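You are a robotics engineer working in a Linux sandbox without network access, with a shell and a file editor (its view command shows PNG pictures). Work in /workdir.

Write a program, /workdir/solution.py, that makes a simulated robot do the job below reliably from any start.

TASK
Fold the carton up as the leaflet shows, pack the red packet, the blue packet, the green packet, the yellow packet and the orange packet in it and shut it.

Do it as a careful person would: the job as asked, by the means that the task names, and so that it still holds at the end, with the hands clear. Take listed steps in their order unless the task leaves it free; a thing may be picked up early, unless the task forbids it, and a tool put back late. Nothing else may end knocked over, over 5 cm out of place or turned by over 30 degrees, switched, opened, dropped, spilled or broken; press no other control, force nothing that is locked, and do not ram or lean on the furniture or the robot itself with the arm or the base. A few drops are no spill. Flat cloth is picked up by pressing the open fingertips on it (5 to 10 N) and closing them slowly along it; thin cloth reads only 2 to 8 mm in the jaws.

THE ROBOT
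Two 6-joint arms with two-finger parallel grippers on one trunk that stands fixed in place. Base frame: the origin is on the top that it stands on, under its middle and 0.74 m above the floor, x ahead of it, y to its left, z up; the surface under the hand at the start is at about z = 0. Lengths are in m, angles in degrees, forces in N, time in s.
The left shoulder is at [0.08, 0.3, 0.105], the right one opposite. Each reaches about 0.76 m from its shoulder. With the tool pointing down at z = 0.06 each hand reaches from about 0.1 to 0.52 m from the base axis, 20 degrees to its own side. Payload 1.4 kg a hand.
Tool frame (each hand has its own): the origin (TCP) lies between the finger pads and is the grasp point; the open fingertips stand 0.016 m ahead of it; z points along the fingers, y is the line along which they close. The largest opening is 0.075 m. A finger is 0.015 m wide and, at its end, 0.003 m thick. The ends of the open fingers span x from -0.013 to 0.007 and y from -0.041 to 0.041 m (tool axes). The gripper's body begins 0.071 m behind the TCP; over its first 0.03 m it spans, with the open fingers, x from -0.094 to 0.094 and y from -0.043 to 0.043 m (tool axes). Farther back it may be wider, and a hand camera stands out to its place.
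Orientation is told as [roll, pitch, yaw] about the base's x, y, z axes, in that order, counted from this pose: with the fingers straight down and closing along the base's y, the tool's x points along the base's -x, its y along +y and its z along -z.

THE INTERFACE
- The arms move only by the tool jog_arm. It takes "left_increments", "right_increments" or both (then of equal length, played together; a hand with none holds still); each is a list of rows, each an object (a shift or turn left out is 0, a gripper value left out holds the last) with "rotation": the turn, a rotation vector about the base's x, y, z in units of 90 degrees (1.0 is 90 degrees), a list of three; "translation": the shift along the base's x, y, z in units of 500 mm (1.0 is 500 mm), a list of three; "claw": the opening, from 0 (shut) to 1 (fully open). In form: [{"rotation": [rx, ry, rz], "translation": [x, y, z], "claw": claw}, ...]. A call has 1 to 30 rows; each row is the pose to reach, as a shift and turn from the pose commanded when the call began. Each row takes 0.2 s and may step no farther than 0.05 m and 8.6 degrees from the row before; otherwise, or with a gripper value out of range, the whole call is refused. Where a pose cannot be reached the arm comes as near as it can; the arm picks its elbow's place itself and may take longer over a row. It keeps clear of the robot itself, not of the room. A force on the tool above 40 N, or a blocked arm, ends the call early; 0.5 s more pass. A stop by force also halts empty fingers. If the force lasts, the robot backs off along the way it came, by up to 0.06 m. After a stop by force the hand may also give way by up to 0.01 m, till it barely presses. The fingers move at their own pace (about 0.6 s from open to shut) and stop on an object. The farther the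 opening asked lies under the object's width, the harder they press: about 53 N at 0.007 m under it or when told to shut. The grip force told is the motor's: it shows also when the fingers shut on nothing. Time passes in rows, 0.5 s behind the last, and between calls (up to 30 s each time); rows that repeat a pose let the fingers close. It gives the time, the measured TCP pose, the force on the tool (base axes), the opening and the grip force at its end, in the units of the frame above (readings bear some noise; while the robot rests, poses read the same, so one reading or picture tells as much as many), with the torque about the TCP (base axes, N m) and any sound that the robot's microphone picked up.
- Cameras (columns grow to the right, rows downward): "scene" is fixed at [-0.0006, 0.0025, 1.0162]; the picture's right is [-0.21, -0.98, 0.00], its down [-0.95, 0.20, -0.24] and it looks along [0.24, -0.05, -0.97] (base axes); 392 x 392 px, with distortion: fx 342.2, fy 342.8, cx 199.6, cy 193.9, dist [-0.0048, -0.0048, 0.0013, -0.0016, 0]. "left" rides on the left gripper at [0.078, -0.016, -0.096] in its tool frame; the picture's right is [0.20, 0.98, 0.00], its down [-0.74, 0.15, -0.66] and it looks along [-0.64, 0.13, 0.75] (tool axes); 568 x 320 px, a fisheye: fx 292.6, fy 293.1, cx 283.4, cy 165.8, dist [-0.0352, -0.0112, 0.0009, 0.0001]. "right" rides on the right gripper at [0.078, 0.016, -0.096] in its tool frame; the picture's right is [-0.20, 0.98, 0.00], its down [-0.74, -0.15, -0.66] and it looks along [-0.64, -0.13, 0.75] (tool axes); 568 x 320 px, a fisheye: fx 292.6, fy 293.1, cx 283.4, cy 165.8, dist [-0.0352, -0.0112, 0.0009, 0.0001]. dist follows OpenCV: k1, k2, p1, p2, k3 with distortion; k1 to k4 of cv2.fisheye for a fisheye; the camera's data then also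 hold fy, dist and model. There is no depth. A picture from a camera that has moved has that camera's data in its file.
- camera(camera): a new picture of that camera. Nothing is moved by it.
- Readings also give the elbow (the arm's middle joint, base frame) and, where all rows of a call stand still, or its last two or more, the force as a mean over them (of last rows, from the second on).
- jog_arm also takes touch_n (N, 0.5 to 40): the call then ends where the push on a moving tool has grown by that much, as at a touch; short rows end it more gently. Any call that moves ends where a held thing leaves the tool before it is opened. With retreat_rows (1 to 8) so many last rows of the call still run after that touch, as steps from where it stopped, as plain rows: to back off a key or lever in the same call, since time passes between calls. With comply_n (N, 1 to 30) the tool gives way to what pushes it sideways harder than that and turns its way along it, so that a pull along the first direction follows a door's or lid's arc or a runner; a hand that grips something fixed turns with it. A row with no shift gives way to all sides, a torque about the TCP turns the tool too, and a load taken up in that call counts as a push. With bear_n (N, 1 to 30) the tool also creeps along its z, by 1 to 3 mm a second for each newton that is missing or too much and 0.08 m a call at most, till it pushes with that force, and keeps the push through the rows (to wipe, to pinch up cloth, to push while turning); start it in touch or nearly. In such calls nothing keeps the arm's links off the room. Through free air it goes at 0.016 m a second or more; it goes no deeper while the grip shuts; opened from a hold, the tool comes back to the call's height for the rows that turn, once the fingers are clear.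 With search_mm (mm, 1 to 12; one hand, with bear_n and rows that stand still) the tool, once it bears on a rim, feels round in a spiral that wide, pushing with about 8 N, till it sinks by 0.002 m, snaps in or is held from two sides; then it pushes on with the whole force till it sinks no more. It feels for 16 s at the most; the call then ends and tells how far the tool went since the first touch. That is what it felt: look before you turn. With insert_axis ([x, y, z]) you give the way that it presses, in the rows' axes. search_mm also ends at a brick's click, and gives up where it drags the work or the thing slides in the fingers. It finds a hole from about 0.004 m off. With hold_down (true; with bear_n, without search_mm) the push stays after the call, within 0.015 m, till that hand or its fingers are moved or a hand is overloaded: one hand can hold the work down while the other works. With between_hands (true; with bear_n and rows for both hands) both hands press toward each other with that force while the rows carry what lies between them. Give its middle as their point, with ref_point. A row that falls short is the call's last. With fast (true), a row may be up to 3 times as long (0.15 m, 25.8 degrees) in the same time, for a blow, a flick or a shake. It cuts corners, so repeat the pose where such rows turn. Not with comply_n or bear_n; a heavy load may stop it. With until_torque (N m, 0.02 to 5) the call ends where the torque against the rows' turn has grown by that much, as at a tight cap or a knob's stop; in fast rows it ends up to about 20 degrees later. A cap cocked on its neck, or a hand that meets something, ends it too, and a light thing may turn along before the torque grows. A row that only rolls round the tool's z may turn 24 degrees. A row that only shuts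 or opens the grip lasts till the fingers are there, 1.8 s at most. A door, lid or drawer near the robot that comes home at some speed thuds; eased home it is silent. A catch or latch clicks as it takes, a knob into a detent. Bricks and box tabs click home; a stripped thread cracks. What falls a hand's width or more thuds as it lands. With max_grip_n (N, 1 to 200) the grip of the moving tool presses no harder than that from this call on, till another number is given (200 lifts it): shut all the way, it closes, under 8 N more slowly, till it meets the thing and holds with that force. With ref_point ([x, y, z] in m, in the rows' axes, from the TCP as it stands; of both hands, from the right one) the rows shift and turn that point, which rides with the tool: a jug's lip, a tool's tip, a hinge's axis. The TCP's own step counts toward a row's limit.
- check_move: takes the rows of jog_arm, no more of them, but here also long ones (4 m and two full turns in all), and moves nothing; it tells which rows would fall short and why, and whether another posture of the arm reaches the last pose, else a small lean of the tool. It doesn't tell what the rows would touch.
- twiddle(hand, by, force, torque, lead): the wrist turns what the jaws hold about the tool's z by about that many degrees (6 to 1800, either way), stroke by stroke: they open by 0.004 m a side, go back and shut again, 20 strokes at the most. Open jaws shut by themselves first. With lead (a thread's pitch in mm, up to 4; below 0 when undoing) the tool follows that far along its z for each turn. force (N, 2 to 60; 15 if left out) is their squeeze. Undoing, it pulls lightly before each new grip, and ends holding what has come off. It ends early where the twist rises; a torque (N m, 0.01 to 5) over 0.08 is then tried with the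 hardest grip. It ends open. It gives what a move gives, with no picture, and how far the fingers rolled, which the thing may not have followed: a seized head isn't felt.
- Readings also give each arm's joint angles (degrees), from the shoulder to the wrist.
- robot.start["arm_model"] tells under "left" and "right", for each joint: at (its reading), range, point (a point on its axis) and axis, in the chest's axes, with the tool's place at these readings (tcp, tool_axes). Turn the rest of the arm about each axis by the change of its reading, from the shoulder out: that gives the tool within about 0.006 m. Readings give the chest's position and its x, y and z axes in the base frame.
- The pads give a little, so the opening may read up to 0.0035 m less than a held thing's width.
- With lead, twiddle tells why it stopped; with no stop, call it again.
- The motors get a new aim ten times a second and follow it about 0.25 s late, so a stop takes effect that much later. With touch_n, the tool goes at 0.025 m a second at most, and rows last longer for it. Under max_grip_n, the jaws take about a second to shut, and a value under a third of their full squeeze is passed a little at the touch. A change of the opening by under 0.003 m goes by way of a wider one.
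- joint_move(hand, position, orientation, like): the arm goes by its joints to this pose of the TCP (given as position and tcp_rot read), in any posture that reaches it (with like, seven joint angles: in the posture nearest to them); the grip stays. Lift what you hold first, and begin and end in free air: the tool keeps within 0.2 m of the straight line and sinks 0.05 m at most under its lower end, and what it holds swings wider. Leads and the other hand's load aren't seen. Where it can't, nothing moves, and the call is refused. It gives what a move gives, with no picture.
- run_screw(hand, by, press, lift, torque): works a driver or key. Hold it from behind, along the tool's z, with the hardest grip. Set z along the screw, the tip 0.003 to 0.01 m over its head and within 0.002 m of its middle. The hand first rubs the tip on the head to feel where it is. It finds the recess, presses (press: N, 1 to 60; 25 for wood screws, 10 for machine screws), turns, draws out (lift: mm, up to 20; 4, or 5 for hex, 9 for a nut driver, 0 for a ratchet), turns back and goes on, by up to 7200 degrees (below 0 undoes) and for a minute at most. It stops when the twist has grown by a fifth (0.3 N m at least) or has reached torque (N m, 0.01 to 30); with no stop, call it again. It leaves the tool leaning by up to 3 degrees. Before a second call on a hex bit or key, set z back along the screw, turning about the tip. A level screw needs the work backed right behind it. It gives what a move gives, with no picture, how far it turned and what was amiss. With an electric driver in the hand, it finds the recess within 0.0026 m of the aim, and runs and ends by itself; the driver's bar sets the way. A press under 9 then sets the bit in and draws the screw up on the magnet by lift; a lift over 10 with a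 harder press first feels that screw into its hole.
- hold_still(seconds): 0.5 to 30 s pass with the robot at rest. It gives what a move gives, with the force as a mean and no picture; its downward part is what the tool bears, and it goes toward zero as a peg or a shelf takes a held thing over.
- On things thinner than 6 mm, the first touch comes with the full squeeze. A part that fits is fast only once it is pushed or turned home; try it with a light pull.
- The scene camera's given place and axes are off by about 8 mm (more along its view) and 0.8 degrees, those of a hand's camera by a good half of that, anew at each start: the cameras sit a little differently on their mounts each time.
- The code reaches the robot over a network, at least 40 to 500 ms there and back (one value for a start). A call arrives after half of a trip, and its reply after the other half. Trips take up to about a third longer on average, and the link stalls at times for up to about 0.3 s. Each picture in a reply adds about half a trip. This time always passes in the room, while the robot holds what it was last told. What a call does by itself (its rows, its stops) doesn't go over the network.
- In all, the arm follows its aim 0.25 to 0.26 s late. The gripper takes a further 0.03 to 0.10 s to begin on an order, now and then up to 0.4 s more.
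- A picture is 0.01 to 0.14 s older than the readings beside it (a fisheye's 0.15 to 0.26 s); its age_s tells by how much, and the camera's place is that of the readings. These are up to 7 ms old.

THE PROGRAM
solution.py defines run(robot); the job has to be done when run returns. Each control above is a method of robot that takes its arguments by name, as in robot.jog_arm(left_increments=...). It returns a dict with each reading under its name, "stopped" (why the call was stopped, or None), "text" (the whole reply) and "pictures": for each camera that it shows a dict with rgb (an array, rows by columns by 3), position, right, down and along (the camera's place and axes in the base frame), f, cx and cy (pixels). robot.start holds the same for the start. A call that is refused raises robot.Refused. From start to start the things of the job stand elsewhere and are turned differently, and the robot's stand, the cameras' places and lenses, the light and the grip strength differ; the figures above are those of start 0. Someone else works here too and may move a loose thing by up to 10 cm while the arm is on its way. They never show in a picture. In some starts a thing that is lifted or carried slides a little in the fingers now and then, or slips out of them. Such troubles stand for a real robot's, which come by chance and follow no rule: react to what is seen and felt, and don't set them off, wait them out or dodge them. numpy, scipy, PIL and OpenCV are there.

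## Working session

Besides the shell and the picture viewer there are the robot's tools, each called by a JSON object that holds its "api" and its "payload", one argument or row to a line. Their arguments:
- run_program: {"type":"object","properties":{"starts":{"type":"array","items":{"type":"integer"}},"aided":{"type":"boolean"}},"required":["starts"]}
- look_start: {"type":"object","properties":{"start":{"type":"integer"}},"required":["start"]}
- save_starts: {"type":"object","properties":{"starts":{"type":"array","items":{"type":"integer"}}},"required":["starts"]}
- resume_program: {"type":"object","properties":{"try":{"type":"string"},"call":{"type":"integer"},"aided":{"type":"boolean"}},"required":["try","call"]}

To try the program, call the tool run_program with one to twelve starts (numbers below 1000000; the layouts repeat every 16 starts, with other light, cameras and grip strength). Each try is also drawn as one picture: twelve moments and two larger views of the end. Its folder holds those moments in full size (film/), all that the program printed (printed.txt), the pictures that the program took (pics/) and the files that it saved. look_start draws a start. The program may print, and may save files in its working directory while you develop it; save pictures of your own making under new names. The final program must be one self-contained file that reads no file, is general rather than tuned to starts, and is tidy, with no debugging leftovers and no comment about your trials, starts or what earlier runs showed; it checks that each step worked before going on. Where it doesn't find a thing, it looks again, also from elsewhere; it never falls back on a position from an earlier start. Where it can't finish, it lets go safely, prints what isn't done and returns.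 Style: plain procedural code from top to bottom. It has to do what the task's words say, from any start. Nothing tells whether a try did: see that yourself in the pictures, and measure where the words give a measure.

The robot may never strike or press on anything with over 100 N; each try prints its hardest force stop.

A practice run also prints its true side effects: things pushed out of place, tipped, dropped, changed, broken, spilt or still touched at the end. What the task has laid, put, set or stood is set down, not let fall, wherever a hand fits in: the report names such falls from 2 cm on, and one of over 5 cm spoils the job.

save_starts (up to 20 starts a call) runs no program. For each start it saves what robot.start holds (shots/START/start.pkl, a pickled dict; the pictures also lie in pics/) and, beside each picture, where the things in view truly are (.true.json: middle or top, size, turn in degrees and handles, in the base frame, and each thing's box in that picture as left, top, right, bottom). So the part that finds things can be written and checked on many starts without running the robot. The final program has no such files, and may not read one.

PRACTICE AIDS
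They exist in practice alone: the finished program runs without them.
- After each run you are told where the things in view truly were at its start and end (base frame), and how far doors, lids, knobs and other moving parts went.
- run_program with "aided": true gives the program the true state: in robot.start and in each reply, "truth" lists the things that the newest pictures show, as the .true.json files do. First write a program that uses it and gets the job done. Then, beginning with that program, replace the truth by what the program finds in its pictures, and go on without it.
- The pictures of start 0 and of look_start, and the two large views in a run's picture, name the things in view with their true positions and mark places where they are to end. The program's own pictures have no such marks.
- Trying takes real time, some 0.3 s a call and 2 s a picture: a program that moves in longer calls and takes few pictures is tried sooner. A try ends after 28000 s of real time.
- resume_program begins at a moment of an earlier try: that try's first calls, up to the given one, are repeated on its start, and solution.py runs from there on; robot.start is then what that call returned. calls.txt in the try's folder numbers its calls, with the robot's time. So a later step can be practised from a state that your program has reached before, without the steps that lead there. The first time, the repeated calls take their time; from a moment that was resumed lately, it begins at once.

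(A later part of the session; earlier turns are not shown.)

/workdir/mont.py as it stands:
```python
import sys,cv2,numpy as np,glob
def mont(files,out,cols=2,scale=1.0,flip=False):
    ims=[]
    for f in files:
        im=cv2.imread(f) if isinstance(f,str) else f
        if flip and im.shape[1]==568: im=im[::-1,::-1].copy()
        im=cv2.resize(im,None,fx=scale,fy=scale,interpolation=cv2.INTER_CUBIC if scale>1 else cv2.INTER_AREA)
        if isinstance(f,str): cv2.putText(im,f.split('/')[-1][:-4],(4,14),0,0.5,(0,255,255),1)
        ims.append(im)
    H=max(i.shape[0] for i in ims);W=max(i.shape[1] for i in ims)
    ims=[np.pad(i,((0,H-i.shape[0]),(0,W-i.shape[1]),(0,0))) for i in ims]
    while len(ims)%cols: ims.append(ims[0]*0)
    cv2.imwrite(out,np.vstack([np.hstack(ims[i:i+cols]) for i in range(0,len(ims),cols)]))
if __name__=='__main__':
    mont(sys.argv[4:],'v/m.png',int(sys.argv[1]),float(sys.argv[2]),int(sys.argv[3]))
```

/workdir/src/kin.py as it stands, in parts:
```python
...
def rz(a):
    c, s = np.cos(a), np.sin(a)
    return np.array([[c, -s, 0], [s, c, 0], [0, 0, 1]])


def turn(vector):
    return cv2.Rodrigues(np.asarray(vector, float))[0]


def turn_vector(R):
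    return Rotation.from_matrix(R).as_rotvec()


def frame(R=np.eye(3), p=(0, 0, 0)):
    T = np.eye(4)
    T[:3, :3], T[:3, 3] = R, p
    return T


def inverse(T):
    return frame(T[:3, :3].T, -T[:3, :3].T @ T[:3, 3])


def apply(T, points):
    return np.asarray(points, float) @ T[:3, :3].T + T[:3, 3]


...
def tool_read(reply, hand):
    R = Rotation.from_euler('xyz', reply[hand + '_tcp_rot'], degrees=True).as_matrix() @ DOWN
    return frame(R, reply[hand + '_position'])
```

{"api": "run_program", "payload": {
  "starts": [0],
  "aided": true
}}

```text
start 0: the program ran to its end; ended at 69 s after 54 calls; force stops 0; side effects: none; picture: runs/003_start0/film.png
truly, at the start (base frame, m): carton middle [0.17, -0.045, 0.002], turned -119.0 degrees; red packet middle [0.272, 0.208, 0.019], turned 167.0 degrees; carton inside top [0.172, -0.046, 0.003], turned -119.0 degrees; blue packet middle [0.343, 0.248, 0.018], turned 167.0 degrees; green packet middle [0.297, 0.315, 0.019], turned 167.0 degrees; yellow packet middle [0.265, -0.42, 0.018], turned 93.0 degrees; orange packet middle [0.343, -0.375, 0.018], turned 93.0 degrees; left order board middle [0.314, 0.255, 0.005], turned 77.0 degrees; carton lid flap middle [0.391, -0.169, 0.002], turned to 0.0 degrees (shut 90.0, open 0.0); right order board middle [0.304, -0.398, 0.005], turned 3.0 degrees; carton right lid wing middle [0.271, -0.226, 0.002], turned to 0.0 degrees (shut 90.0, open 0.0); carton lid middle [0.322, -0.13, 0.002], turned to -0.0 degrees (shut 90.0, open 0.0); carton right back ear middle [0.19, -0.192, 0.002], turned to 0.0 degrees (shut 90.0, open 0.0); carton back wall middle [0.248, -0.089, 0.002], turned to -0.0 degrees (shut 90.0, open 0.0); carton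 left lid wing middle [0.377, -0.036, 0.002], turned to 0.0 degrees (shut 90.0, open 0.0); orange t-shirt middle [0.411, 0.579, 0.035], its own corners (two of the hem, then the upper outer ends) [[0.383, 0.545, 0.006], [0.394, 0.603, 0.005], [0.379, 0.665, 0.005], [0.448, 0.531, 0.005]], the middle of its top edge [0.427, 0.635, 0.026], 20% lying open
truly, at the end (base frame, m): carton middle [0.17, -0.045, 0.002], turned -119.0 degrees; red packet middle [0.272, 0.208, 0.019], turned 167.0 degrees; carton inside top [0.172, -0.046, 0.003], turned -119.0 degrees; blue packet middle [0.343, 0.248, 0.018], turned 167.0 degrees; green packet middle [0.297, 0.315, 0.019], turned 167.0 degrees; yellow packet middle [0.265, -0.42, 0.018], turned 93.0 degrees; orange packet middle [0.343, -0.375, 0.018], turned 93.0 degrees; carton back wall middle [0.248, -0.089, 0.002], turned to -0.0 degrees (shut 90.0, open 0.0); carton left side middle [0.228, 0.059, 0.002], turned to 0.0 degrees (shut 90.0, open 0.0); carton left front ear middle [0.148, 0.103, 0.002], turned to -0.0 degrees (shut 90.0, open 0.0); carton right back ear middle [0.19, -0.192, 0.002], turned to 0.0 degrees (shut 90.0, open 0.0); carton left back ear middle [0.306, 0.015, 0.002], turned to 0.0 degrees (shut 90.0, open 0.0); carton lid middle [0.322, -0.13, 0.002], turned to -0.0 degrees (shut 90.0, open 0.0); carton right side middle [0.112, -0.149, 0.002], turned to 0.0 degrees (shut 90.0, open 0.0); carton front wall middle [0.092, -0.002, 0.002], turned to -0.0 degrees (shut 90.0, open 0.0); carton right lid wing middle [0.271, -0.226, 0.002], turned to 0.0 degrees (shut 90.0, open 0.0)
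truly, parts that move: carton lid flap turns from 90 (shut) to 0 (open) degrees: 0 at the start, 0 to 0 on the way, 0 at the end; carton right lid wing turns from 90 (shut) to 0 (open) degrees: 0 at the start, 0 to 0 on the way, 0 at the end; carton lid turns from 90 (shut) to 0 (open) degrees: -0 at the start, -0 to -0 on the way, -0 at the end; carton right back ear turns from 90 (shut) to 0 (open) degrees: 0 at the start, 0 to 0 on the way, 0 at the end; carton back wall turns from 90 (shut) to 0 (open) degrees: -0 at the start, -0 to -0 on the way, -0 at the end; carton left lid wing turns from 90 (shut) to 0 (open) degrees: 0 at the start, 0 to 0 on the way, 0 at the end; carton left side turns from 90 (shut) to 0 (open) degrees: 0 at the start, 0 to 0 on the way, 0 at the end; carton left front ear turns from 90 (shut) to 0 (open) degrees: -0 at the start, -0 to -0 on the way, -0 at the end
ition: [0.0002, -0.0, 0.105]
chest axes: [[1.0, 0.0, 0.0], [0.0, 1.0, 0.0], [0.0, 0.0, 1.0]]
dq [-26.6  20.8 -27.2  15.7  24.3 -35.1] err [ 0.5 -0.9  1.5 -3.3 -2.7  2.3]
right 6 real 2.7 dq [-40.    6.5  -6.1  -0.4   0.   -0. ] err [-0.  -1.   1.5 -0.7 -0.9  0.5] [-3.5 -2.4 -2. ] [-4.0, 0.2, -2.5] None
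left 7 real 2.9 dq [-34.1  17.6   0.7 -13.3   0.   12.9] err [ 0.1 -1.1  0.3  1.1  0.6 -1. ] [-0.2  5.7  4.7] [0.3, 1.7, 0.8] None
left 4 real 2.1 dq [  0.4  17.  -23.2   6.2   0.    0.4] err [-0.1 -1.6  1.5 -1.1  0.6 -0.8] [0.  1.9 3. ] [-1.3, 4.7, -1.9] None
left 4 real 2.3 dq [16.3 -4.1  8.3 -4.3 -0.   4.3] err [ 0.7  1.9 -0.6  1.1  0.7 -0.1] [ 2.6  6.4 -7. ] [2.8, -3.1, -1.5] None
left 4 real 2.0 dq [  5.4  15.8 -25.3   4.5   0.2   0.4] err [-0.4 -2.   2.2 -1.6  0.6 -0.3] [-2.   0.4  4.5] [-4.0, 4.8, -1.2] None
left 4 real 2.4 dq [-11.9   5.6 -11.8   6.2  -0.    0.1] err [-0.3 -2.2  1.9 -0.9  0.4 -0.5] [-2.3  1.5  7.9] [-4.0, 6.9, -3.0] None
left 7 real 3.3 dq [  8.8 -45.3  45.    0.3  -0.2 -18.2] err [-0.5  0.7 -1.2  0.1  0.6  1. ] [ 2.9 -3.9  2.2] [0.5, -1.9, 1.1] None
left 8 real 4.1 dq [  0.  -38.7  55.2 -66.5   0.   -0. ] err [-0.8  0.6 -1.3  2.4  1.3 -0.2] [-1.6  1.6 -0.4] [1.3, -3.1, 1.4] None
right 8 real 4.1 dq [ 55.   10.8   4.9 -10.6   0.    0. ] err [-0.3 -1.  -0.6  0.9 -0.4  0.6] [ 1.9 -1.1  6.9] [0.0, -0.2, 2.5] None
right 2 real 3.0 dq [0. 0. 0. 0. 0. 0.] err [-0.3 -0.9 -0.6  0.8 -0.4  0.6] [ 1.9 -1.   6.8] [0.0, 0.0, 2.1] None
right 9 real 4.1 dq [-7.4 -4.1  4.8 -0.7 -0.  52.6] err [ 0.3  1.5 -0.8  1.1 -0.4 -1.4] [-1.5 -2.  -2.7] [2.2, 4.0, 1.6] None
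right 7 real 3.4 dq [-1.9 -6.9  7.4 -0.4 -0.  43.1] err [ 0.5  1.5 -1.   1.2 -0.4 -1.3] [-2.5 -0.8 -2.7] [2.3, 4.0, 0.2] None
right 18 real 6.7 dq [  12.8   10.3  -11.3    1.    -0.  -117.2] err [-0.4 -1.   1.4  0.  -0.4  1.4] [-2.3 -7.  -0.5] [-1.9, -4.3, -0.1] None
right 7 real 3.8 dq [  4.8  -4.7   5.4  -0.7   0.  -40.2] err [-0.6  1.3 -0.6  0.7 -0.4  1.2] [ 2.1 -3.1 -2.6] [2.2, 4.5, 0.6] None
right 2 real 2.6 dq [0. 0. 0. 0. 0. 0.] err [-0.5  1.3 -0.6  0.7 -0.4  0.6] [ 2.3 -2.9 -2.7] [1.9, 3.2, 0.8] None
right 7 real 3.3 dq [-4.8  4.7 -5.4  0.7 -0.  40.2] err [ 0.6 -0.9  0.9  0.1 -0.4 -1.2] [-3.  -3.2  0.7] [-3.0, -3.5, -0.9] None
right 7 real 3.7 dq [-6.2  0.3 -0.3  0.1  0.  38.8] err [ 0.1 -1.1  1.3  0.  -0.3 -1.8] [-2.6 -6.1  0.4] [-3.7, -3.0, -0.9] None
right 12 real 4.9 dq [ -6.6 -10.6  11.6  -1.   -0.   78.4] err [ 0.4  1.2 -0.9  1.  -0.3 -1.6] [-2.2 -0.5 -1.6] [2.1, 3.6, 1.3] None
```

```bash
cd /workdir; grep -v -E "^(left_|right_|chest)" runs/003_start0/printed.txt | head -30; python3 mont.py 3 1 1 $(ls runs/003_start0/pics/*t.png | tail -n +3 | head -17); cp v/m.png v/m1.png;  python3 mont.py 3 1 1 $(ls runs/003_start0/pics/*t.png | tail -n 10)
```

```text
left 1 real 1.4 dq [0. 0. 0. 0. 0. 0.] err [-0.  0. -0.  0. -0. -0.] [ 0.1 -0.3  0. ] [-0.7, -0.2, -0.8] None
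right 1 real 1.4 dq [0. 0. 0. 0. 0. 0.] err [ 0.  0. -0.  0.  0.  0.] [0.1 0.3 0. ] [0.3, 0.6, -0.7] None
left 6 real 2.9 dq [-29.3 -24.6  23.9  -4.4   1.1   0.9] err [-0.1  1.3 -1.3  1.3 -1.1 -0.9] [-1.9 -4.3  0.7] [2.7, -1.7, 1.6] None
right 6 real 2.9 dq [ 19.4 -34.   34.4  -5.9  -1.2  -1.1] err [-0.8  1.  -0.9  1.2  1.2  0.6] [-1.1  0.6  0.7] [4.0, -0.4, 2.4] None
left 6 real 3.1 dq [-26.7  -4.8   4.8   2.    0.1   8.3] err [ 0.6  0.9 -0.9 -0.5 -0.9 -0.6] [ 3.1 -5.5  0.1] [2.9, -2.7, 1.9] None
right 6 real 3.1 dq [27.  -4.8  4.1  2.7 -0.1 -8. ] err [-0.8  1.2 -1.5 -0.9  0.9  0.9] [6.3 7.8 1.8] [2.6, 1.2, 1.9] None
left 4 real 2.1 dq [ -2.1  -7.4 -11.5  -0.    1.3   8.2] err [ 1.4  0.   1.6 -0.5 -1.5  0.1] [ 0.4  3.1 -8. ] [0.8, 0.4, -2.6] None
right 4 real 2.1 dq [  2.6  -6.7 -13.3   1.1  -1.6  -7.7] err [-0.8  0.1  1.6 -1.1  1.2  0.8] [-0.1  1.2 -7.3] [0.5, -1.5, -2.6] None
left 4 real 2.8 dq [ 22.5  14.8  -9.7   2.8 -17.3  22.2] err [ 0.1 -1.   1.5 -1.   1.1 -0.6] [ 0.4  3.8 -1.9] [-3.0, 1.5, -3.5] None
right 4 real 2.8 dq [-23.9  14.3  -6.9   0.7  17.8 -23.6] err [ 0.7 -0.9  1.6 -1.5 -1.5  1.5] [-0.5 -0.4 -3.6] [-3.6, -0.9, -3.2] None
left 7 real 3.8 dq [-32.1   0.5  25.5  -2.   16.2 -47.1] err [ 5.3 -1.  -5.1  1.2 -4.4  9.9] [ 20.2 -10.8  21.1] [-0.5, 1.2, 1.9] None
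right 7 real 3.8 dq [ 32.4   0.3  25.8  -2.3 -16.4  47.4] err [ -8.1  -0.7  -7.2   1.1   5.2 -12.9] [32.2 11.5 26. ] [0.6, -0.2, 1.1] None
   ! right hand out of reach, approached as far as the arm can: row 5 (row 5: the arm would meet the other arm; short by 0.011 m and 2.0 degrees)
left 7 real 3.5 dq [ -5.5 -21.2  21.1 -25.4  23.3 -23.7] err [ 6.4 -1.1 -2.2 -3.2 -5.  11.3] [22.4 -8.8 15.3] [2.5, -2.5, 2.4] None
right 7 real 3.5 dq [  8.5 -21.7  18.  -20.5 -24.   27. ] err [ -8.8  -2.1  -2.7  -4.8   6.  -15.9] [29.1  7.8 21.1] [2.3, 0.9, 2.9] None
still [ 6.3 -1.1 -2.1 -3.5 -4.6 11.2]
still [ -8.8  -2.2  -2.6  -5.1   5.8 -15.7]
clock: 22.4
dq [ 33.9  11.5 -21.7  20.7 -23.6  32.2] err [-0.4 -0.8  1.2 -2.8  2.7 -2. ]
clock: 23.8
dq [-26.6  20.8 -27.2  15.7  24.3 -35.1] err [ 0.5 -0.9  1.5 -3.3 -2.7  2.3]
right 6 real 2.7 dq [-40.    6.5  -6.1  -0.4   0.   -0. ] err [-0.  -1.   1.5 -0.7 -0.9  0.5] [-3.5 -2.4 -2. ] [-4.0, 0.2, -2.5] None
left 7 real 2.9 dq [-34.1  17.6   0.7 -13.3   0.   12.9] err [ 0.1 -1.1  0.3  1.1  0.6 -1. ] [-0.2  5.7  4.7] [0.3, 1.7, 0.8] None
left 4 real 2.1 dq [  0.4  17.  -23.2   6.2   0.    0.4] err [-0.1 -1.6  1.5 -1.1  0.6 -0.8] [0.  1.9 3. ] [-1.3, 4.7, -1.9] None
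left 4 real 2.3 dq [16.3 -4.1  8.3 -4.3 -0.   4.3] err [ 0.7  1.9 -0.6  1.1  0.7 -0.1] [ 2.6  6.4 -7. ] [2.8, -3.1, -1.5] None
left 4 real 2.0 dq [  5.4  15.8 -25.3   4.5   0.2   0.4] err [-0.4 -2.   2.2 -1.6  0.6 -0.3] [-2.   0.4  4.5] [-4.0, 4.8, -1.2] None
left 4 real 2.4 dq [-11.9   5.6 -11.8   6.2  -0.    0.1] err [-0.3 -2.2  1.9 -0.9  0.4 -0.5] [-2.3  1.5  7.9] [-4.0, 6.9, -3.0] None
left 7 real 3.3 dq [  8.8 -45.3  45.    0.3  -0.2 -18.2] err [-0.5  0.7 -1.2  0.1  0.6  1. ] [ 2.9 -3.9  2.2] [0.5, -1.9, 1.1] None
left 8 real 4.1 dq [  0.  -38.7  55.2 -66.5   0.   -0. ] err [-0.8  0.6 -1.3  2.4  1.3 -0.2] [-1.6  1.6 -0.4] [1.3, -3.1, 1.4] None
right 8 real 4.1 dq [ 55.   10.8   4.9 -10.6   0.    0. ] err [-0.3 -1.  -0.6  0.9 -0.4  0.6] [ 1.9 -1.1  6.9] [0.0, -0.2, 2.5] None
```

View /workdir/v/m1.png

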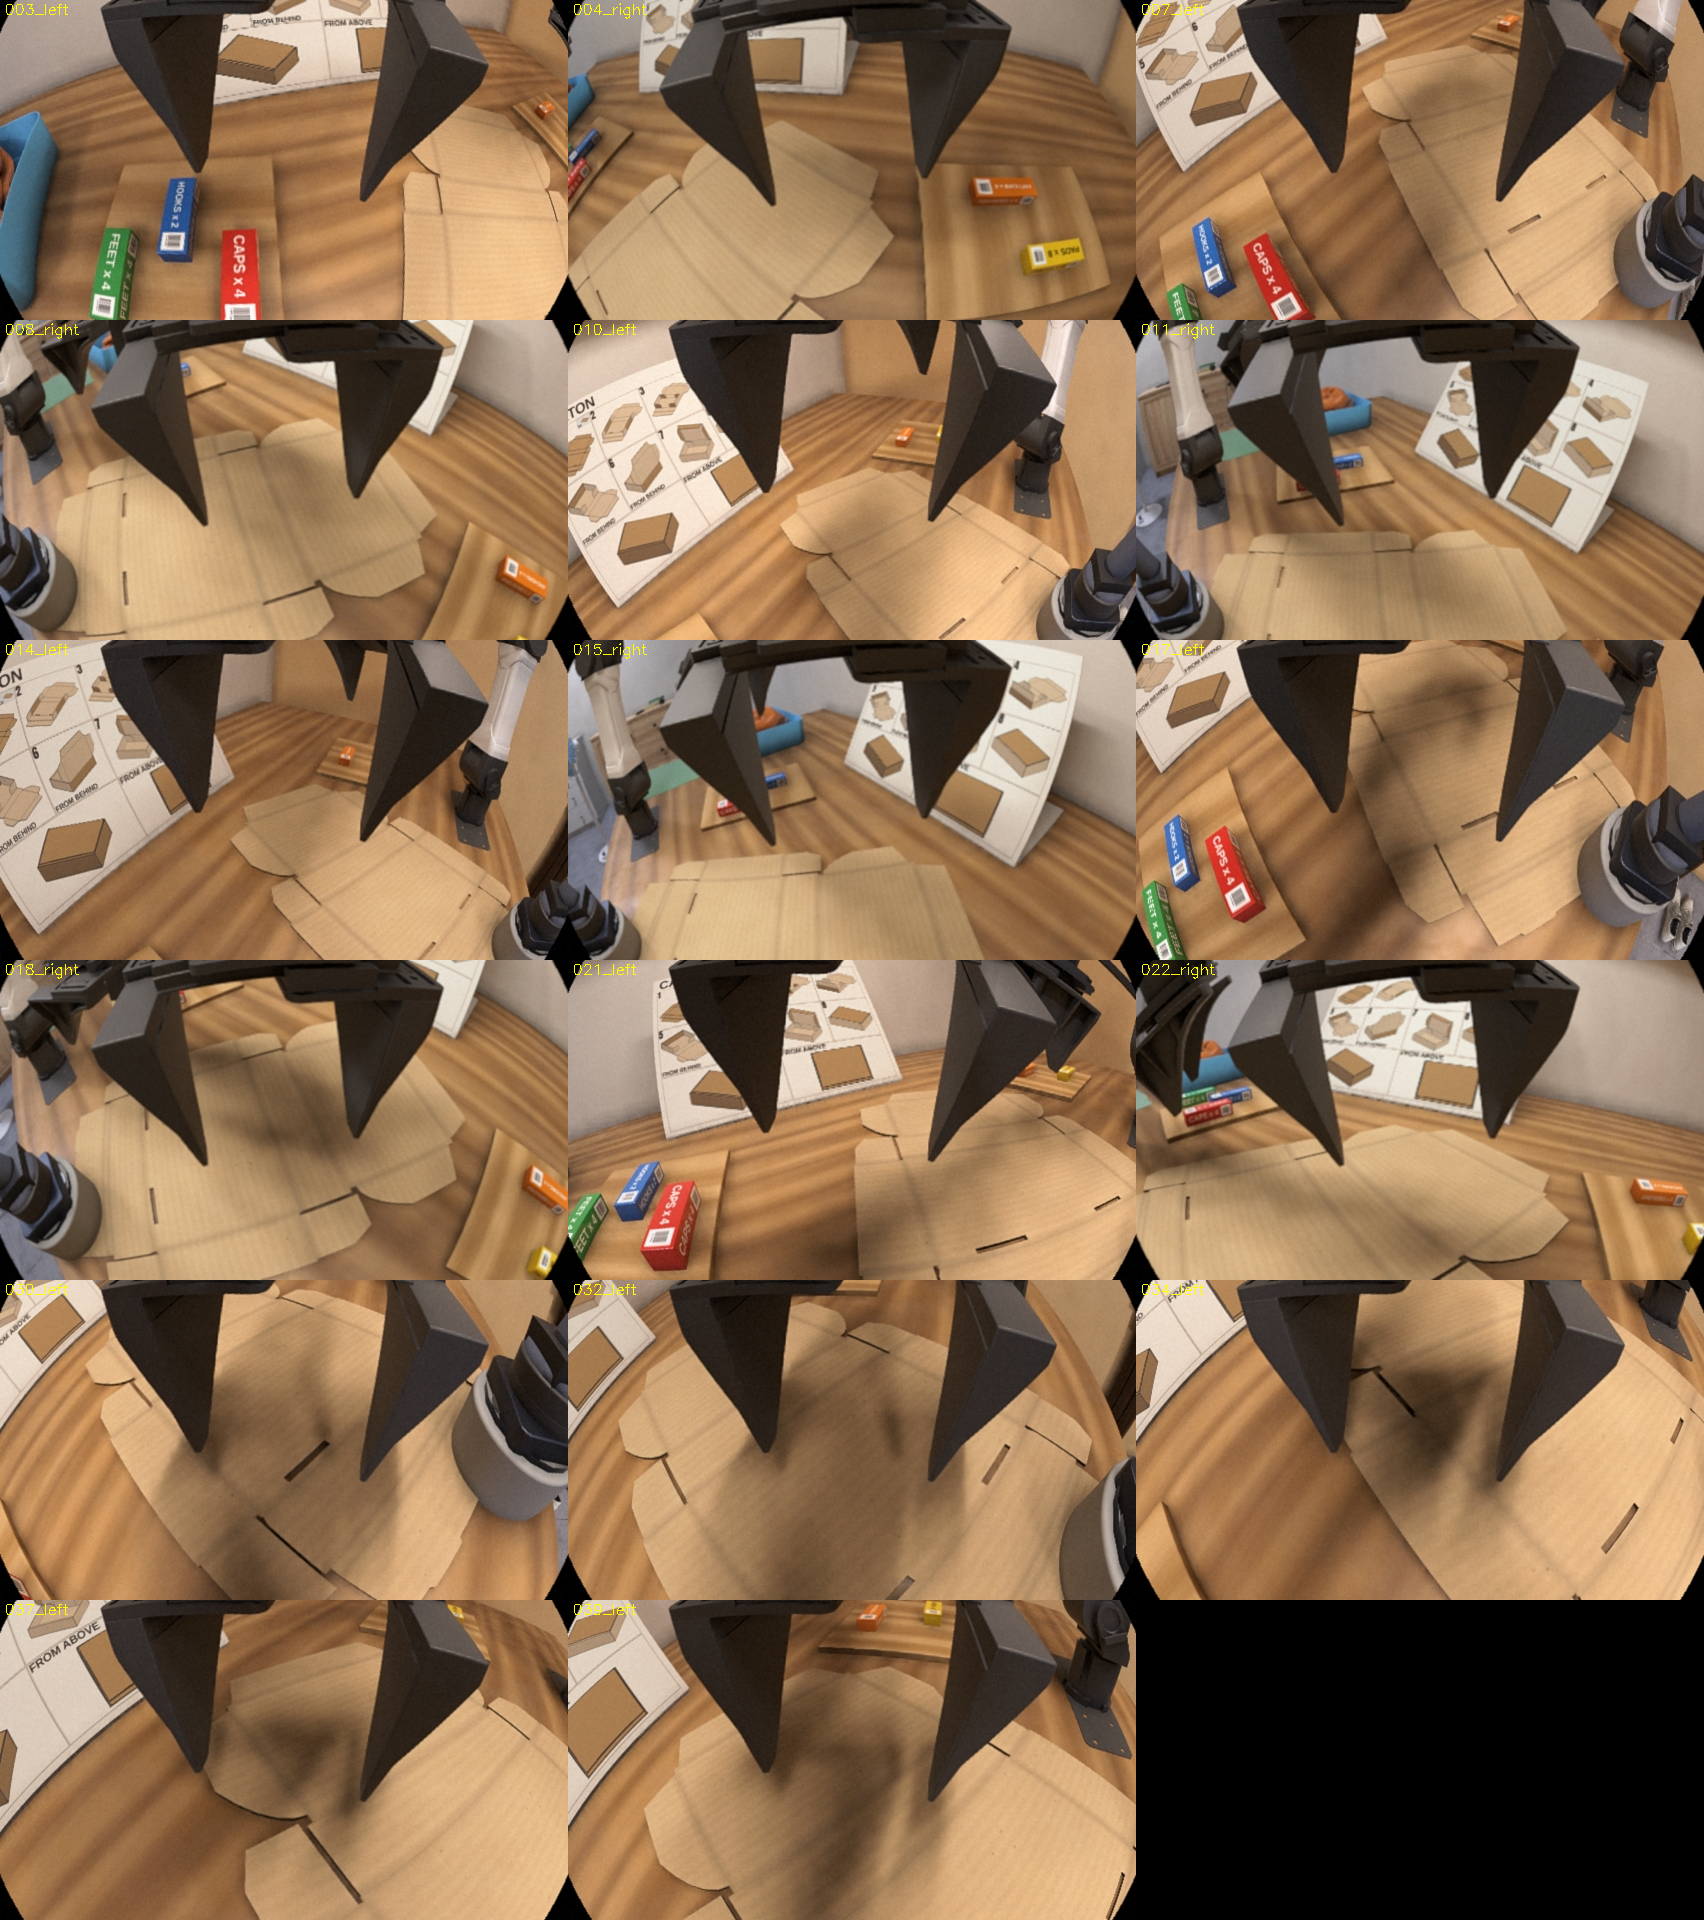

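View /workdir/v/m.png

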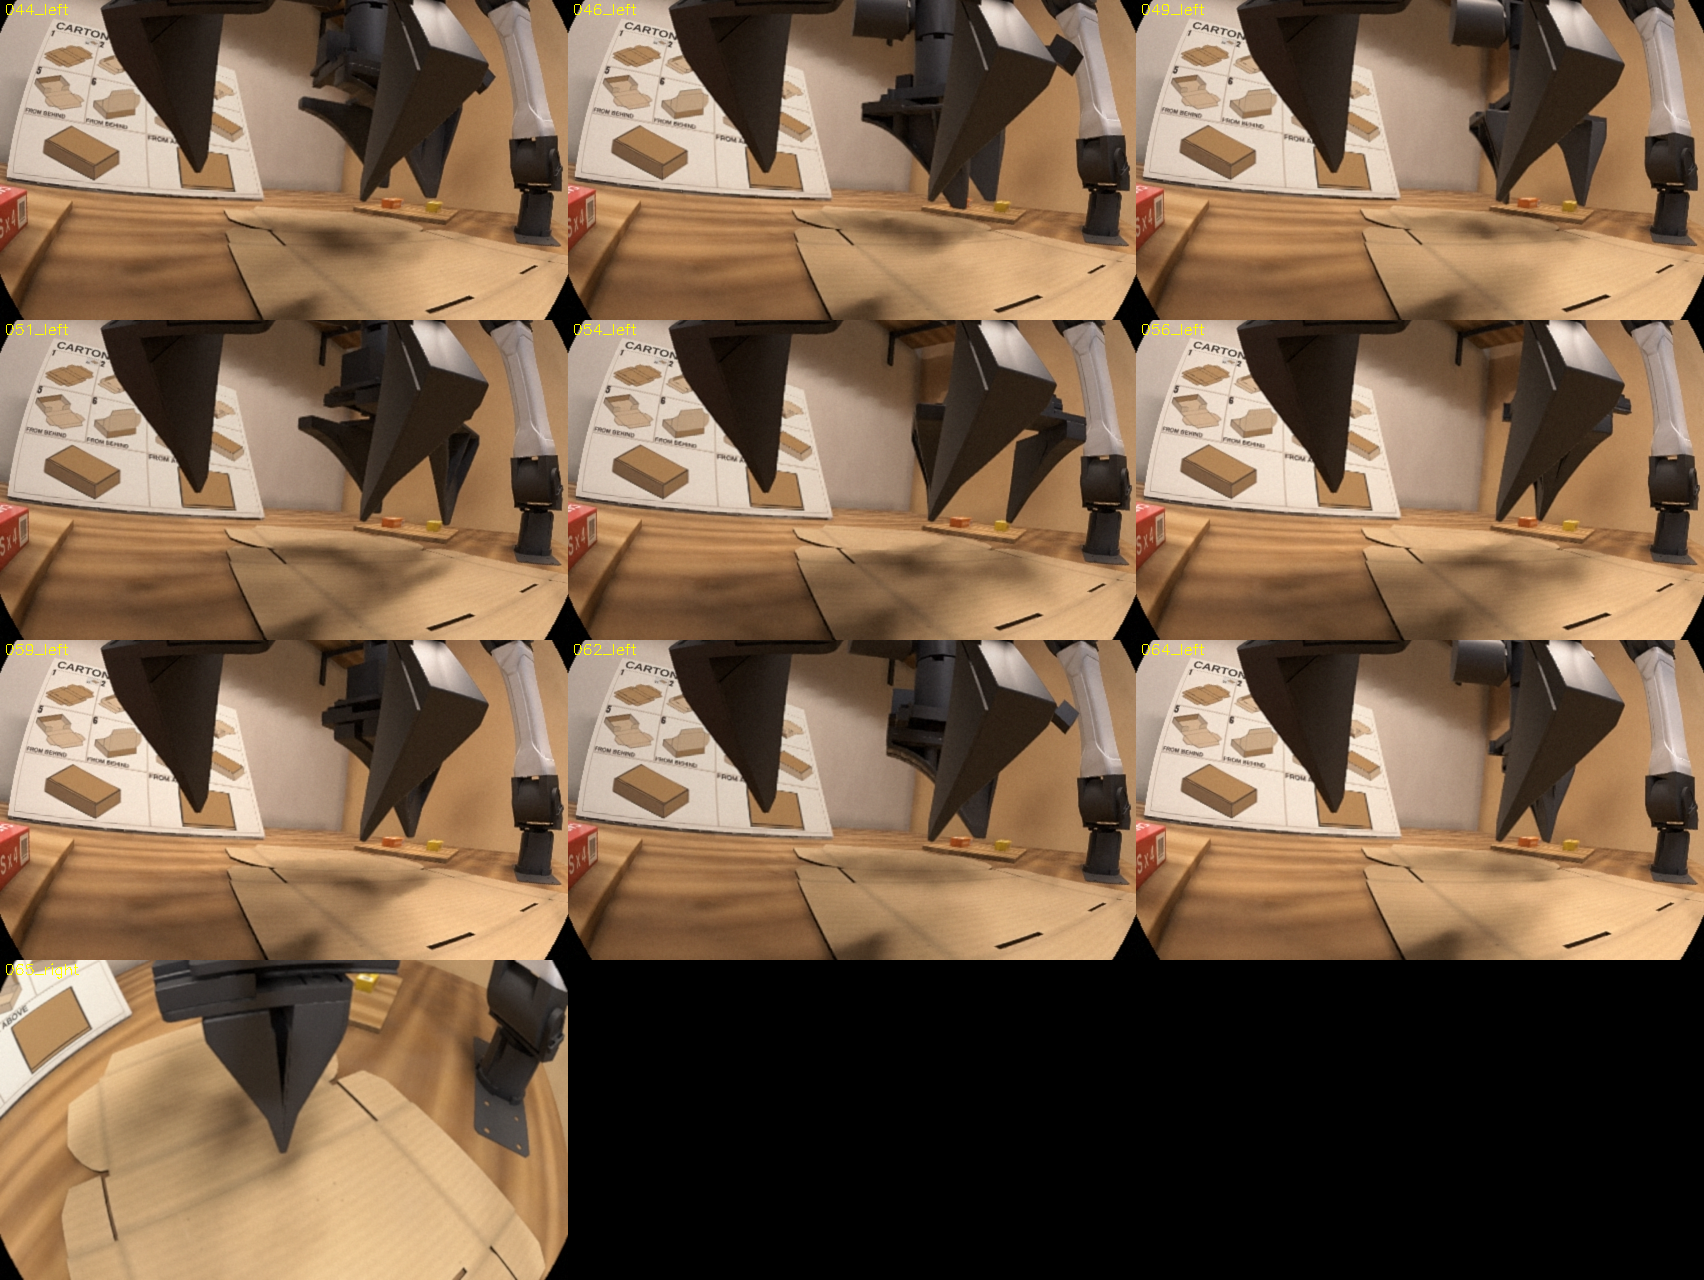

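```bash
cd /workdir; cat > src/cam.py <<'E'


# ---------------------------------------------------------------- cameras
def camera_frame(picture):
    R = np.array([picture['right'], picture['down'], picture['along']], float).T
    u, _, vt = np.linalg.svd(R)
    return frame(u @ vt, picture['position'])


def project(picture, points):
    """Pixels of points that are given in the camera's own frame."""
    x, y, z = np.moveaxis(np.asarray(points, float), -1, 0)
    k = picture['dist']
    if picture['model'] == 'fisheye':
        r = np.hypot(x, y) + 1e-12
        t = np.minimum(np.arctan2(r, z), 1.5)
        t2 = t * t
        s = t * (1 + t2 * (k[0] + t2 * (k[1] + t2 * (k[2] + t2 * k[3])))) / r
        u, v = x * s, y * s
    else:
        x, y = x / np.maximum(z, 1e-3), y / np.maximum(z, 1e-3)
        r2 = np.minimum(x * x + y * y, 2.0)
        s = 1 + r2 * (k[0] + r2 * (k[1] + r2 * k[4]))
        u = x * s + 2 * k[2] * x * y + k[3] * (r2 + 2 * x * x)
        v = y * s + 2 * k[3] * x * y + k[2] * (r2 + 2 * y * y)
    return np.stack([picture['cx'] + picture['f'] * u, picture['cy'] + picture['fy'] * v], -1)


def rays(picture, pixels):
    """Unit rays, in the camera's own frame, through pixels of a hand camera."""
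    pixels = np.asarray(pixels, float)
    u = (pixels[..., 0] - picture['cx']) / picture['f']
    v = (pixels[..., 1] - picture['cy']) / picture['fy']
    r, k = np.hypot(u, v) + 1e-12, picture['dist']
    t = r
    for _ in range(6):
        t2 = t * t
        t = r / (1 + t2 * (k[0] + t2 * (k[1] + t2 * (k[2] + t2 * k[3]))))
    return np.stack([u / r * np.sin(t), v / r * np.sin(t), np.cos(t)], -1)


def sample(image, pixels):
    pixels = np.asarray(pixels, np.float32)
    flat = pixels.reshape(-1, 2)
    width = 1024
    flat = np.vstack([flat, np.zeros((-len(flat) % width or width, 2), np.float32)]).reshape(-1, width, 2)
    out = cv2.remap(image, flat, None, cv2.INTER_LINEAR, borderMode=cv2.BORDER_CONSTANT)
    return out.reshape((-1,) + image.shape[2:])[:pixels.size // 2].reshape(pixels.shape[:-1] + image.shape[2:])
E
cat > dev.py <<'E'
import pickle,sys,os,glob,json
for f in ('kin','cam'): exec(open(f'/workdir/src/{f}.py').read())
from mont import mont
np.set_printoptions(precision=2,suppress=True,linewidth=170)
def rect(pic,C,s=2.5,z=0.003,xr=(-0.2,0.3),yr=(-0.17,0.17)):
    X,Y=np.meshgrid(np.arange(xr[0],xr[1],0.001/s),np.arange(yr[1],yr[0],-0.001/s))
    P=np.stack([X,Y,X*0+z],-1)
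    return sample(np.ascontiguousarray(pic['rgb'][...,::-1]),project(pic,apply(inverse(C),P)))
E
cat > t2.py <<'E'
from dev import *
L=[l for l in pickle.load(open('runs/003_start0/log.pkl','rb')) if l[0]=='pic']
K=frame(rz(np.radians(-29.2)),(0.170,-0.0452,0))
ims=[]
for l in L[:17]:
    im=rect(l[2],inverse(K)@camera_frame(l[2]),1.0)
    for x in (-66.5,66.5,111.5,234.7): cv2.line(im,(int(200+x),0),(int(200+x),340),(255,0,0))
    for y in (-141.5,-96.5,96.5,141.5): cv2.line(im,(0,int(170+y)),(500,int(170+y)),(255,0,0))
    ims.append(im)
    M=inverse(tool_read(l[3],l[1]))@camera_frame(l[2]); print(l[1],M[:3,3]*1000,np.degrees(turn_vector(M[:3,:3])),l[2]['age_s'])
mont(ims[2:],'v/m.png',3)
E
python3 t2.py
```

```text
left [ 78.79 -15.85 -95.77] [-34.55 -28.02  74.76] 0.229
right [ 77.53  15.01 -94.91] [-29.62 -36.26  96.61] 0.218
left [ 79.23 -16.25 -95.88] [-34.34 -28.16  75.  ] 0.249
right [ 78.34  14.86 -95.92] [-29.34 -36.28  96.7 ] 0.198
left [ 78.49 -16.25 -96.41] [-34.39 -28.04  74.96] 0.256
right [ 78.8   14.98 -96.17] [-29.59 -36.23  96.53] 0.228
left [ 78.58 -16.75 -96.45] [-34.27 -28.22  74.85] 0.254
right [ 78.39  14.99 -95.84] [-29.99 -36.05  96.59] 0.209
left [ 78.08 -18.72 -95.93] [-35.07 -27.07  73.55] 0.251
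right [ 78.13  16.73 -95.89] [-28.87 -36.98  97.53] 0.209
left [ 77.86 -17.03 -95.3 ] [-34.81 -28.1   74.5 ] 0.251
right [ 77.96  15.74 -95.4 ] [-29.59 -36.66  96.97] 0.222
left [ 78.11 -16.47 -96.1 ] [-34.39 -28.04  74.78] 0.246
left [ 78.56 -16.71 -96.73] [-34.23 -27.84  74.78] 0.24
left [ 78.55 -16.47 -96.14] [-34.47 -28.06  74.75] 0.255
left [ 78.78 -16.82 -96.45] [-34.25 -27.89  74.69] 0.249
left [ 78.07 -16.6  -96.31] [-34.46 -27.99  74.78] 0.23
```

View /workdir/v/m.png

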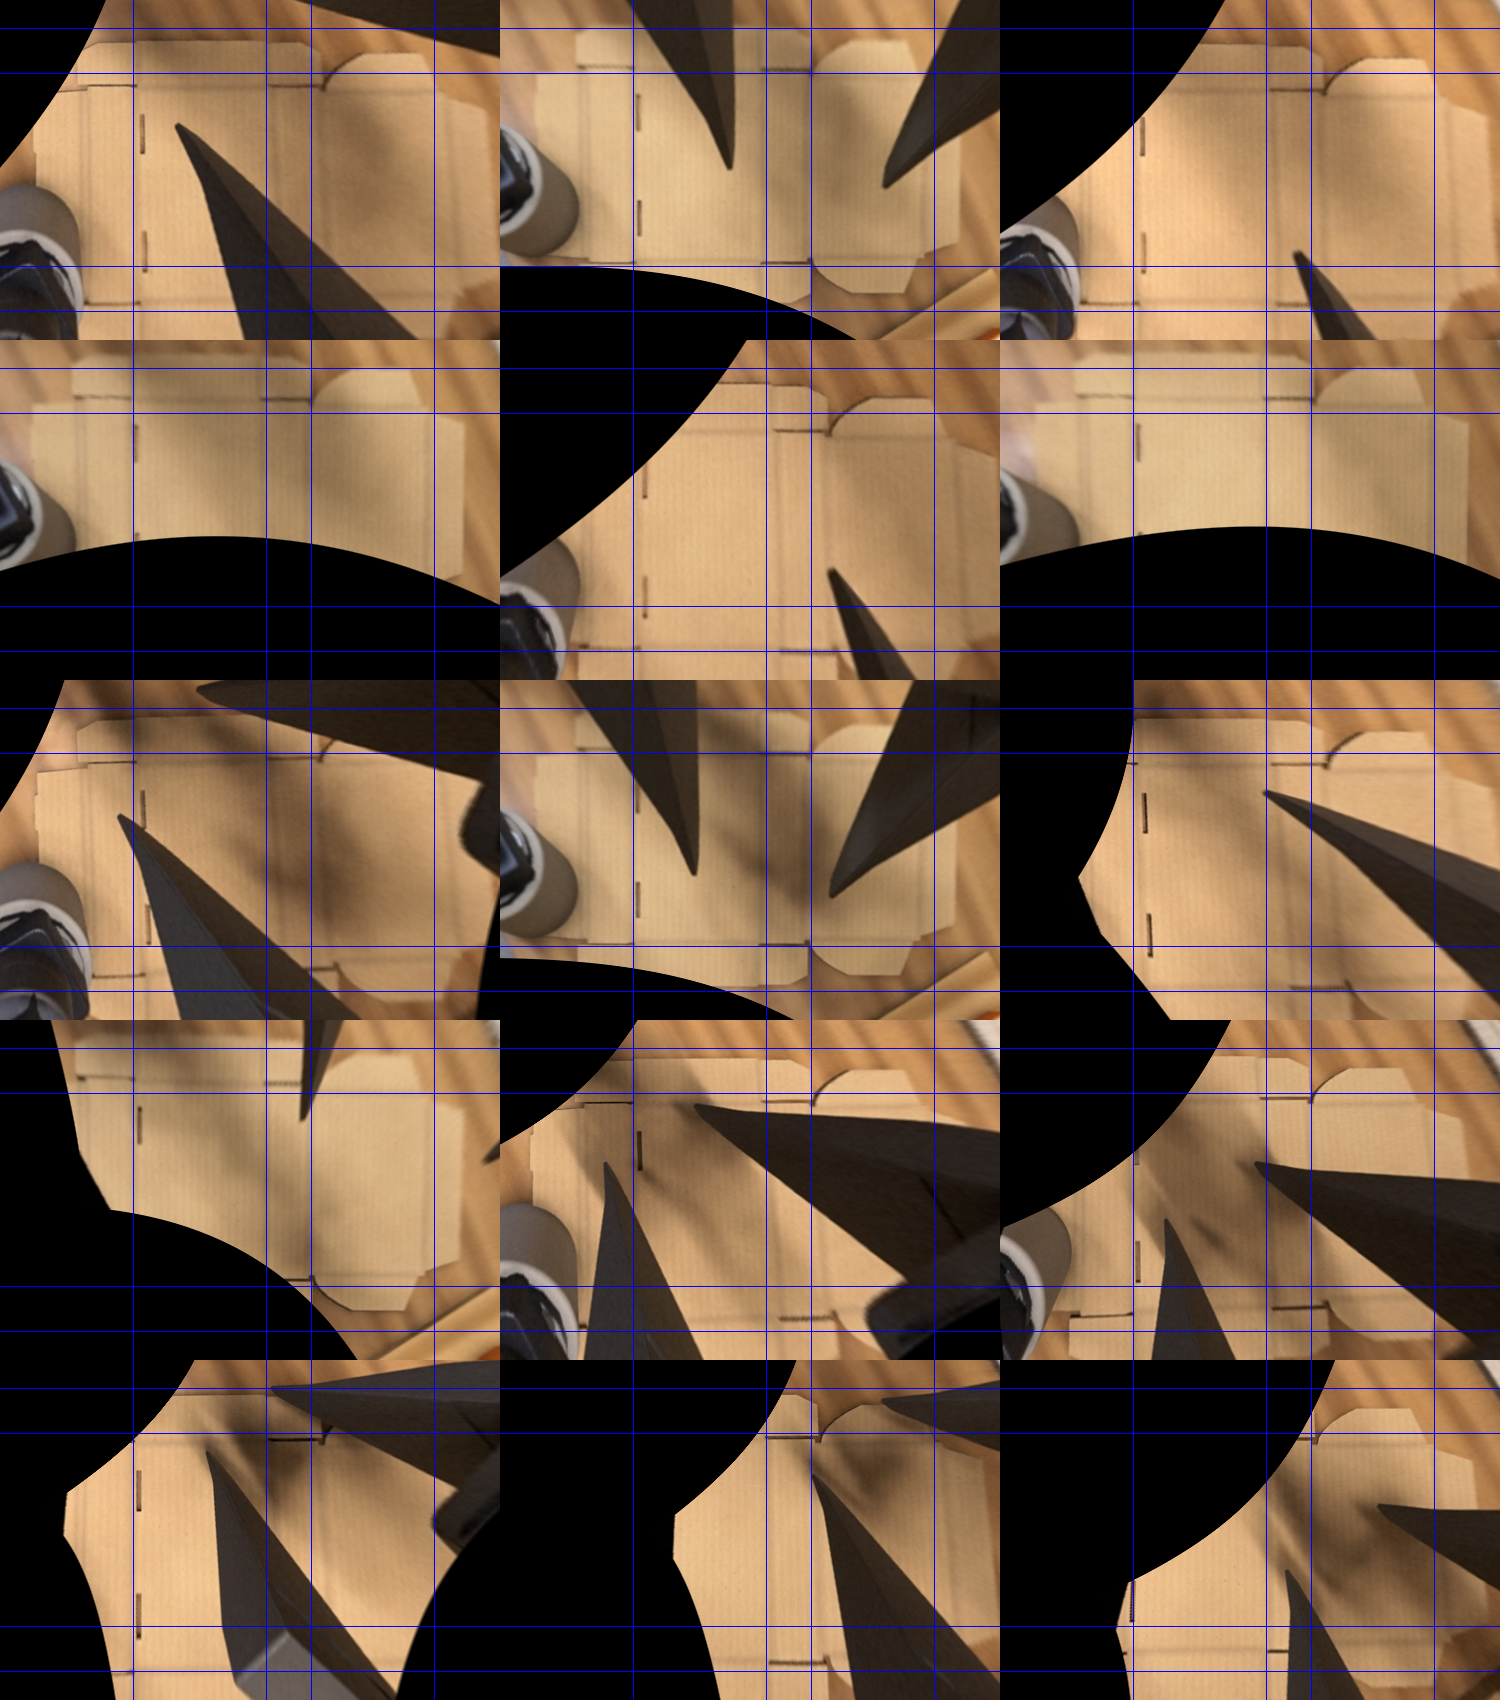

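```bash
cd /workdir; cat > t3.py <<'E'
from dev import *
from scipy.ndimage import gaussian_filter1d
L=[l for l in pickle.load(open('runs/003_start0/log.pkl','rb')) if l[0]=='pic']
L=L[:17]+L[-1:]
K=frame(rz(np.radians(-29.2)),(0.170,-0.0452,0))
half=[[(-161,0),(-161,92),(-118,92)],[(-120,99),(-120,131),(-100,140),(-63,140)],[(-63,141.5),(63,141.5)],[(63,140),(96,140),(114,131),(114,99)],[(114,95),(118,107),(130,119),(152,126),(211,126),(223,92)],[(235,86),(267,76),(267,0)]]
segs=[]
for s in (1,-1):
    for pl in half:
        for a,b in zip(pl,pl[1:]):
            a,b=np.array(a)*(1,s),np.array(b)*(1,s)
            segs.append((a,b,0) if s>0 else (b,a,0))
    for a,b in [((-112,97.3),(-64,97.3)),((64,97.3),(112,97.3)),((-63,96.5),(63,96.5)),((-57,35),(-57,70)),((115,91.8),(222,91.8))]+[((x,0),(x,90)) for x in (-66.5,66.5,111.6,234.7)]:
        segs.append((np.array(a)*(1,s),np.array(b)*(1,s),1))
P=[];D=[];Ty=[]
for a,b,t in segs:
    n=max(1,int(np.linalg.norm(b-a)/4))
    for i in range(n): P.append(np.r_[a+(b-a)*(i+.5)/n,3]/1000);D.append(np.r_[(b-a)/np.linalg.norm(b-a),0]);Ty.append(t)
P=np.array(P);D=np.array(D);Ty=np.array(Ty)
def prep(pic):
    im=np.log(cv2.GaussianBlur(pic['rgb'].astype(np.float32),(0,0),0.7)+8)
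    v=cv2.GaussianBlur(pic['rgb'].astype(np.float32),(0,0),1.5)
    ok=(v[...,0]>1.25*v[...,2]+14).astype(np.uint8)
    ok=cv2.morphologyEx(ok,cv2.MORPH_CLOSE,np.ones((7,7))); ok=cv2.erode(ok,np.ones((7,7)),borderValue=0)
    return im,ok.astype(np.float32)
def fit(pic,C,im,ok,sig=(14,10,7,5,3,2,1.5,1,1)):
    C0=C.copy()
    for s in sig:
        Ci=inverse(C);X=apply(Ci,P);u=project(pic,X);t=project(pic,apply(Ci,P+D*1e-4))-u
        n=np.c_[-t[:,1],t[:,0]];n/=np.linalg.norm(n,axis=1)[:,None]
        o=np.arange(-3*s-4,3*s+4.1,0.5)
        S=u[:,None]+n[:,None]*o[None,:,None]
        I=sample(im,S);V=sample(ok,S)>0.99
        g=I@[-0.3,0.6,0.7]
        st=gaussian_filter1d(g,1.5,axis=1,order=1)*2; st=st-gaussian_filter1d(g,6,axis=1,order=1)*2
        ln=gaussian_filter1d(I.mean(2),3,axis=1,order=2)*8
        r=np.where(Ty[:,None]==0,st,ln); r=np.maximum(r,0)*V
        pk=(r>=np.roll(r,1,1))&(r>np.roll(r,-1,1)); r=pk*r**2/(r**2+0.025**2)
        J=np.stack([((project(pic,X+d)-u)*n).sum(1)/1e-5 for d in [np.cross(e,X)*1e-5 for e in np.eye(3)]+list(np.eye(3)*1e-5)],1)
        x=np.zeros(6)
        E=inverse(C)@C0; e0=np.r_[turn_vector(E[:3,:3]),E[:3,3]]; Wp=np.diag(1/np.r_[[0.06]*3,[0.008]*3]**2)
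        for it in range(4):
            w=r*np.exp(-0.5*((o-(J@x)[:,None])/s)**2); W=w.sum(1); m=(w@o)/(W+1e-9); W=W/(W+0.3)
            x=np.linalg.solve(J.T@(J*W[:,None])/s**2/4+Wp,J.T@(W*m)/s**2/4-Wp@e0)
        C=C@inverse(frame(turn(x[:3]),x[3:]))
    return C,W.sum(),V[:,len(o)//2].sum()
if __name__=='__main__':
  rng=np.random.default_rng(0); ims=[];out=[]
  for l in L:
    pic=l[2];im,ok=prep(pic);C0=inverse(K)@camera_frame(pic)
    res=[fit(pic,C0@frame(turn(rng.normal(0,0.03,3)*(k>0)),rng.normal(0,0.003,3)*(k>0)),im,ok) for k in range(12)]
    C,sc,nv=max(res,key=lambda r:r[1]); 
    E=inverse(C0)@C
    print(l[1],int(sc),nv,np.degrees(turn_vector(E[:3,:3])),E[:3,3]*1000,sum(r[1]>0.95*sc for r in res))
    out.append(C)
    v=pic['rgb'][...,::-1].copy()
    for u in project(pic,apply(inverse(C),P)): cv2.circle(v,tuple(int(round(a)) for a in u),0,(255,0,0),-1)
    ims.append(v)
  mont(ims,'v/m.png',3,flip=True)
  pickle.dump(out,open('v/poses3.pkl','wb'))
  acc=0;ws=0
  for l,C in zip(L,out):
    pic=l[2];im,ok=prep(pic)
    s=3.2;X,Y=np.meshgrid(np.arange(-0.2,0.3,0.001/s),np.arange(.17,-.17,-0.001/s));Q=apply(inverse(C),np.stack([X,Y,X*0+.003],-1))
    u=project(pic,Q);w=sample(cv2.GaussianBlur(cv2.erode(ok,np.ones((9,9)),borderValue=0),(0,0),3),u)**2/np.linalg.norm(Q,axis=-1)**6*C[2,3]
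    acc=acc+sample(pic['rgb'].astype(np.float32),u)*w[...,None];ws=ws+w[...,None]
  a=(acc/(ws+1e-9))[...,::-1].astype(np.uint8).copy()
  cv2.imwrite('v/mos_raw.png',a)
  for x in range(-200,300,10):
    for y in range(-170,170,10): cv2.circle(a,(int(round((x+200)*s)),int(round((170-y)*s))),2 if x%50==0 and y%50==0 else 0,(255,0,0),-1)
  cv2.imwrite('v/mos.png',a)
E
time python3 t3.py
```

```text
left 194 360 [1.22 1.43 2.08] [-0.96  3.17  2.6 ] 11
right 183 413 [ 0.1  -0.04  0.08] [-1.48 -3.87 -5.33] 12
left 289 559 [1.46 1.51 1.93] [2.16 1.52 5.86] 12
right 233 549 [-0.14 -0.37 -0.44] [-3.29 -1.99 -4.33] 12
left 294 525 [1.84 0.77 1.63] [ 3.92 -2.2   6.13] 12
right 194 401 [ 1.26  0.19 -0.41] [-6.02  0.97 -2.35] 12
left 284 544 [2.41 0.28 1.25] [ 2.72 -1.93  6.76] 12
right 187 383 [ 1.57  0.35 -0.2 ] [-2.9   1.62 -2.46] 12
left 256 535 [1.04 1.28 2.73] [1.83 1.46 4.54] 12
right 224 533 [-0.23 -0.44 -0.59] [-4.06 -0.32 -5.11] 12
left 259 485 [0.24 0.77 2.61] [ 3.57 -2.47  6.22] 12
right 219 481 [-0.13 -0.32 -0.84] [-4.23 -1.78 -4.54] 6
left 190 417 [2.44 1.65 1.99] [4.31 2.27 1.85] 11
left 212 466 [1.48 1.46 2.49] [ 3.09 -1.78  5.03] 12
left 121 310 [1.99 1.69 2.48] [0.39 1.27 2.81] 7
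left 126 333 [2.09 0.74 2.32] [-0.26  1.19  4.15] 12
left 142 366 [2.08 1.95 1.95] [-2.75 -1.24  6.  ] 11
right 165 381 [-1.23 -0.16 -0.46] [-0.82 -0.63 -5.95] 12
real	0m40.735s
user	0m28.032s
sys	0m1.850s
```

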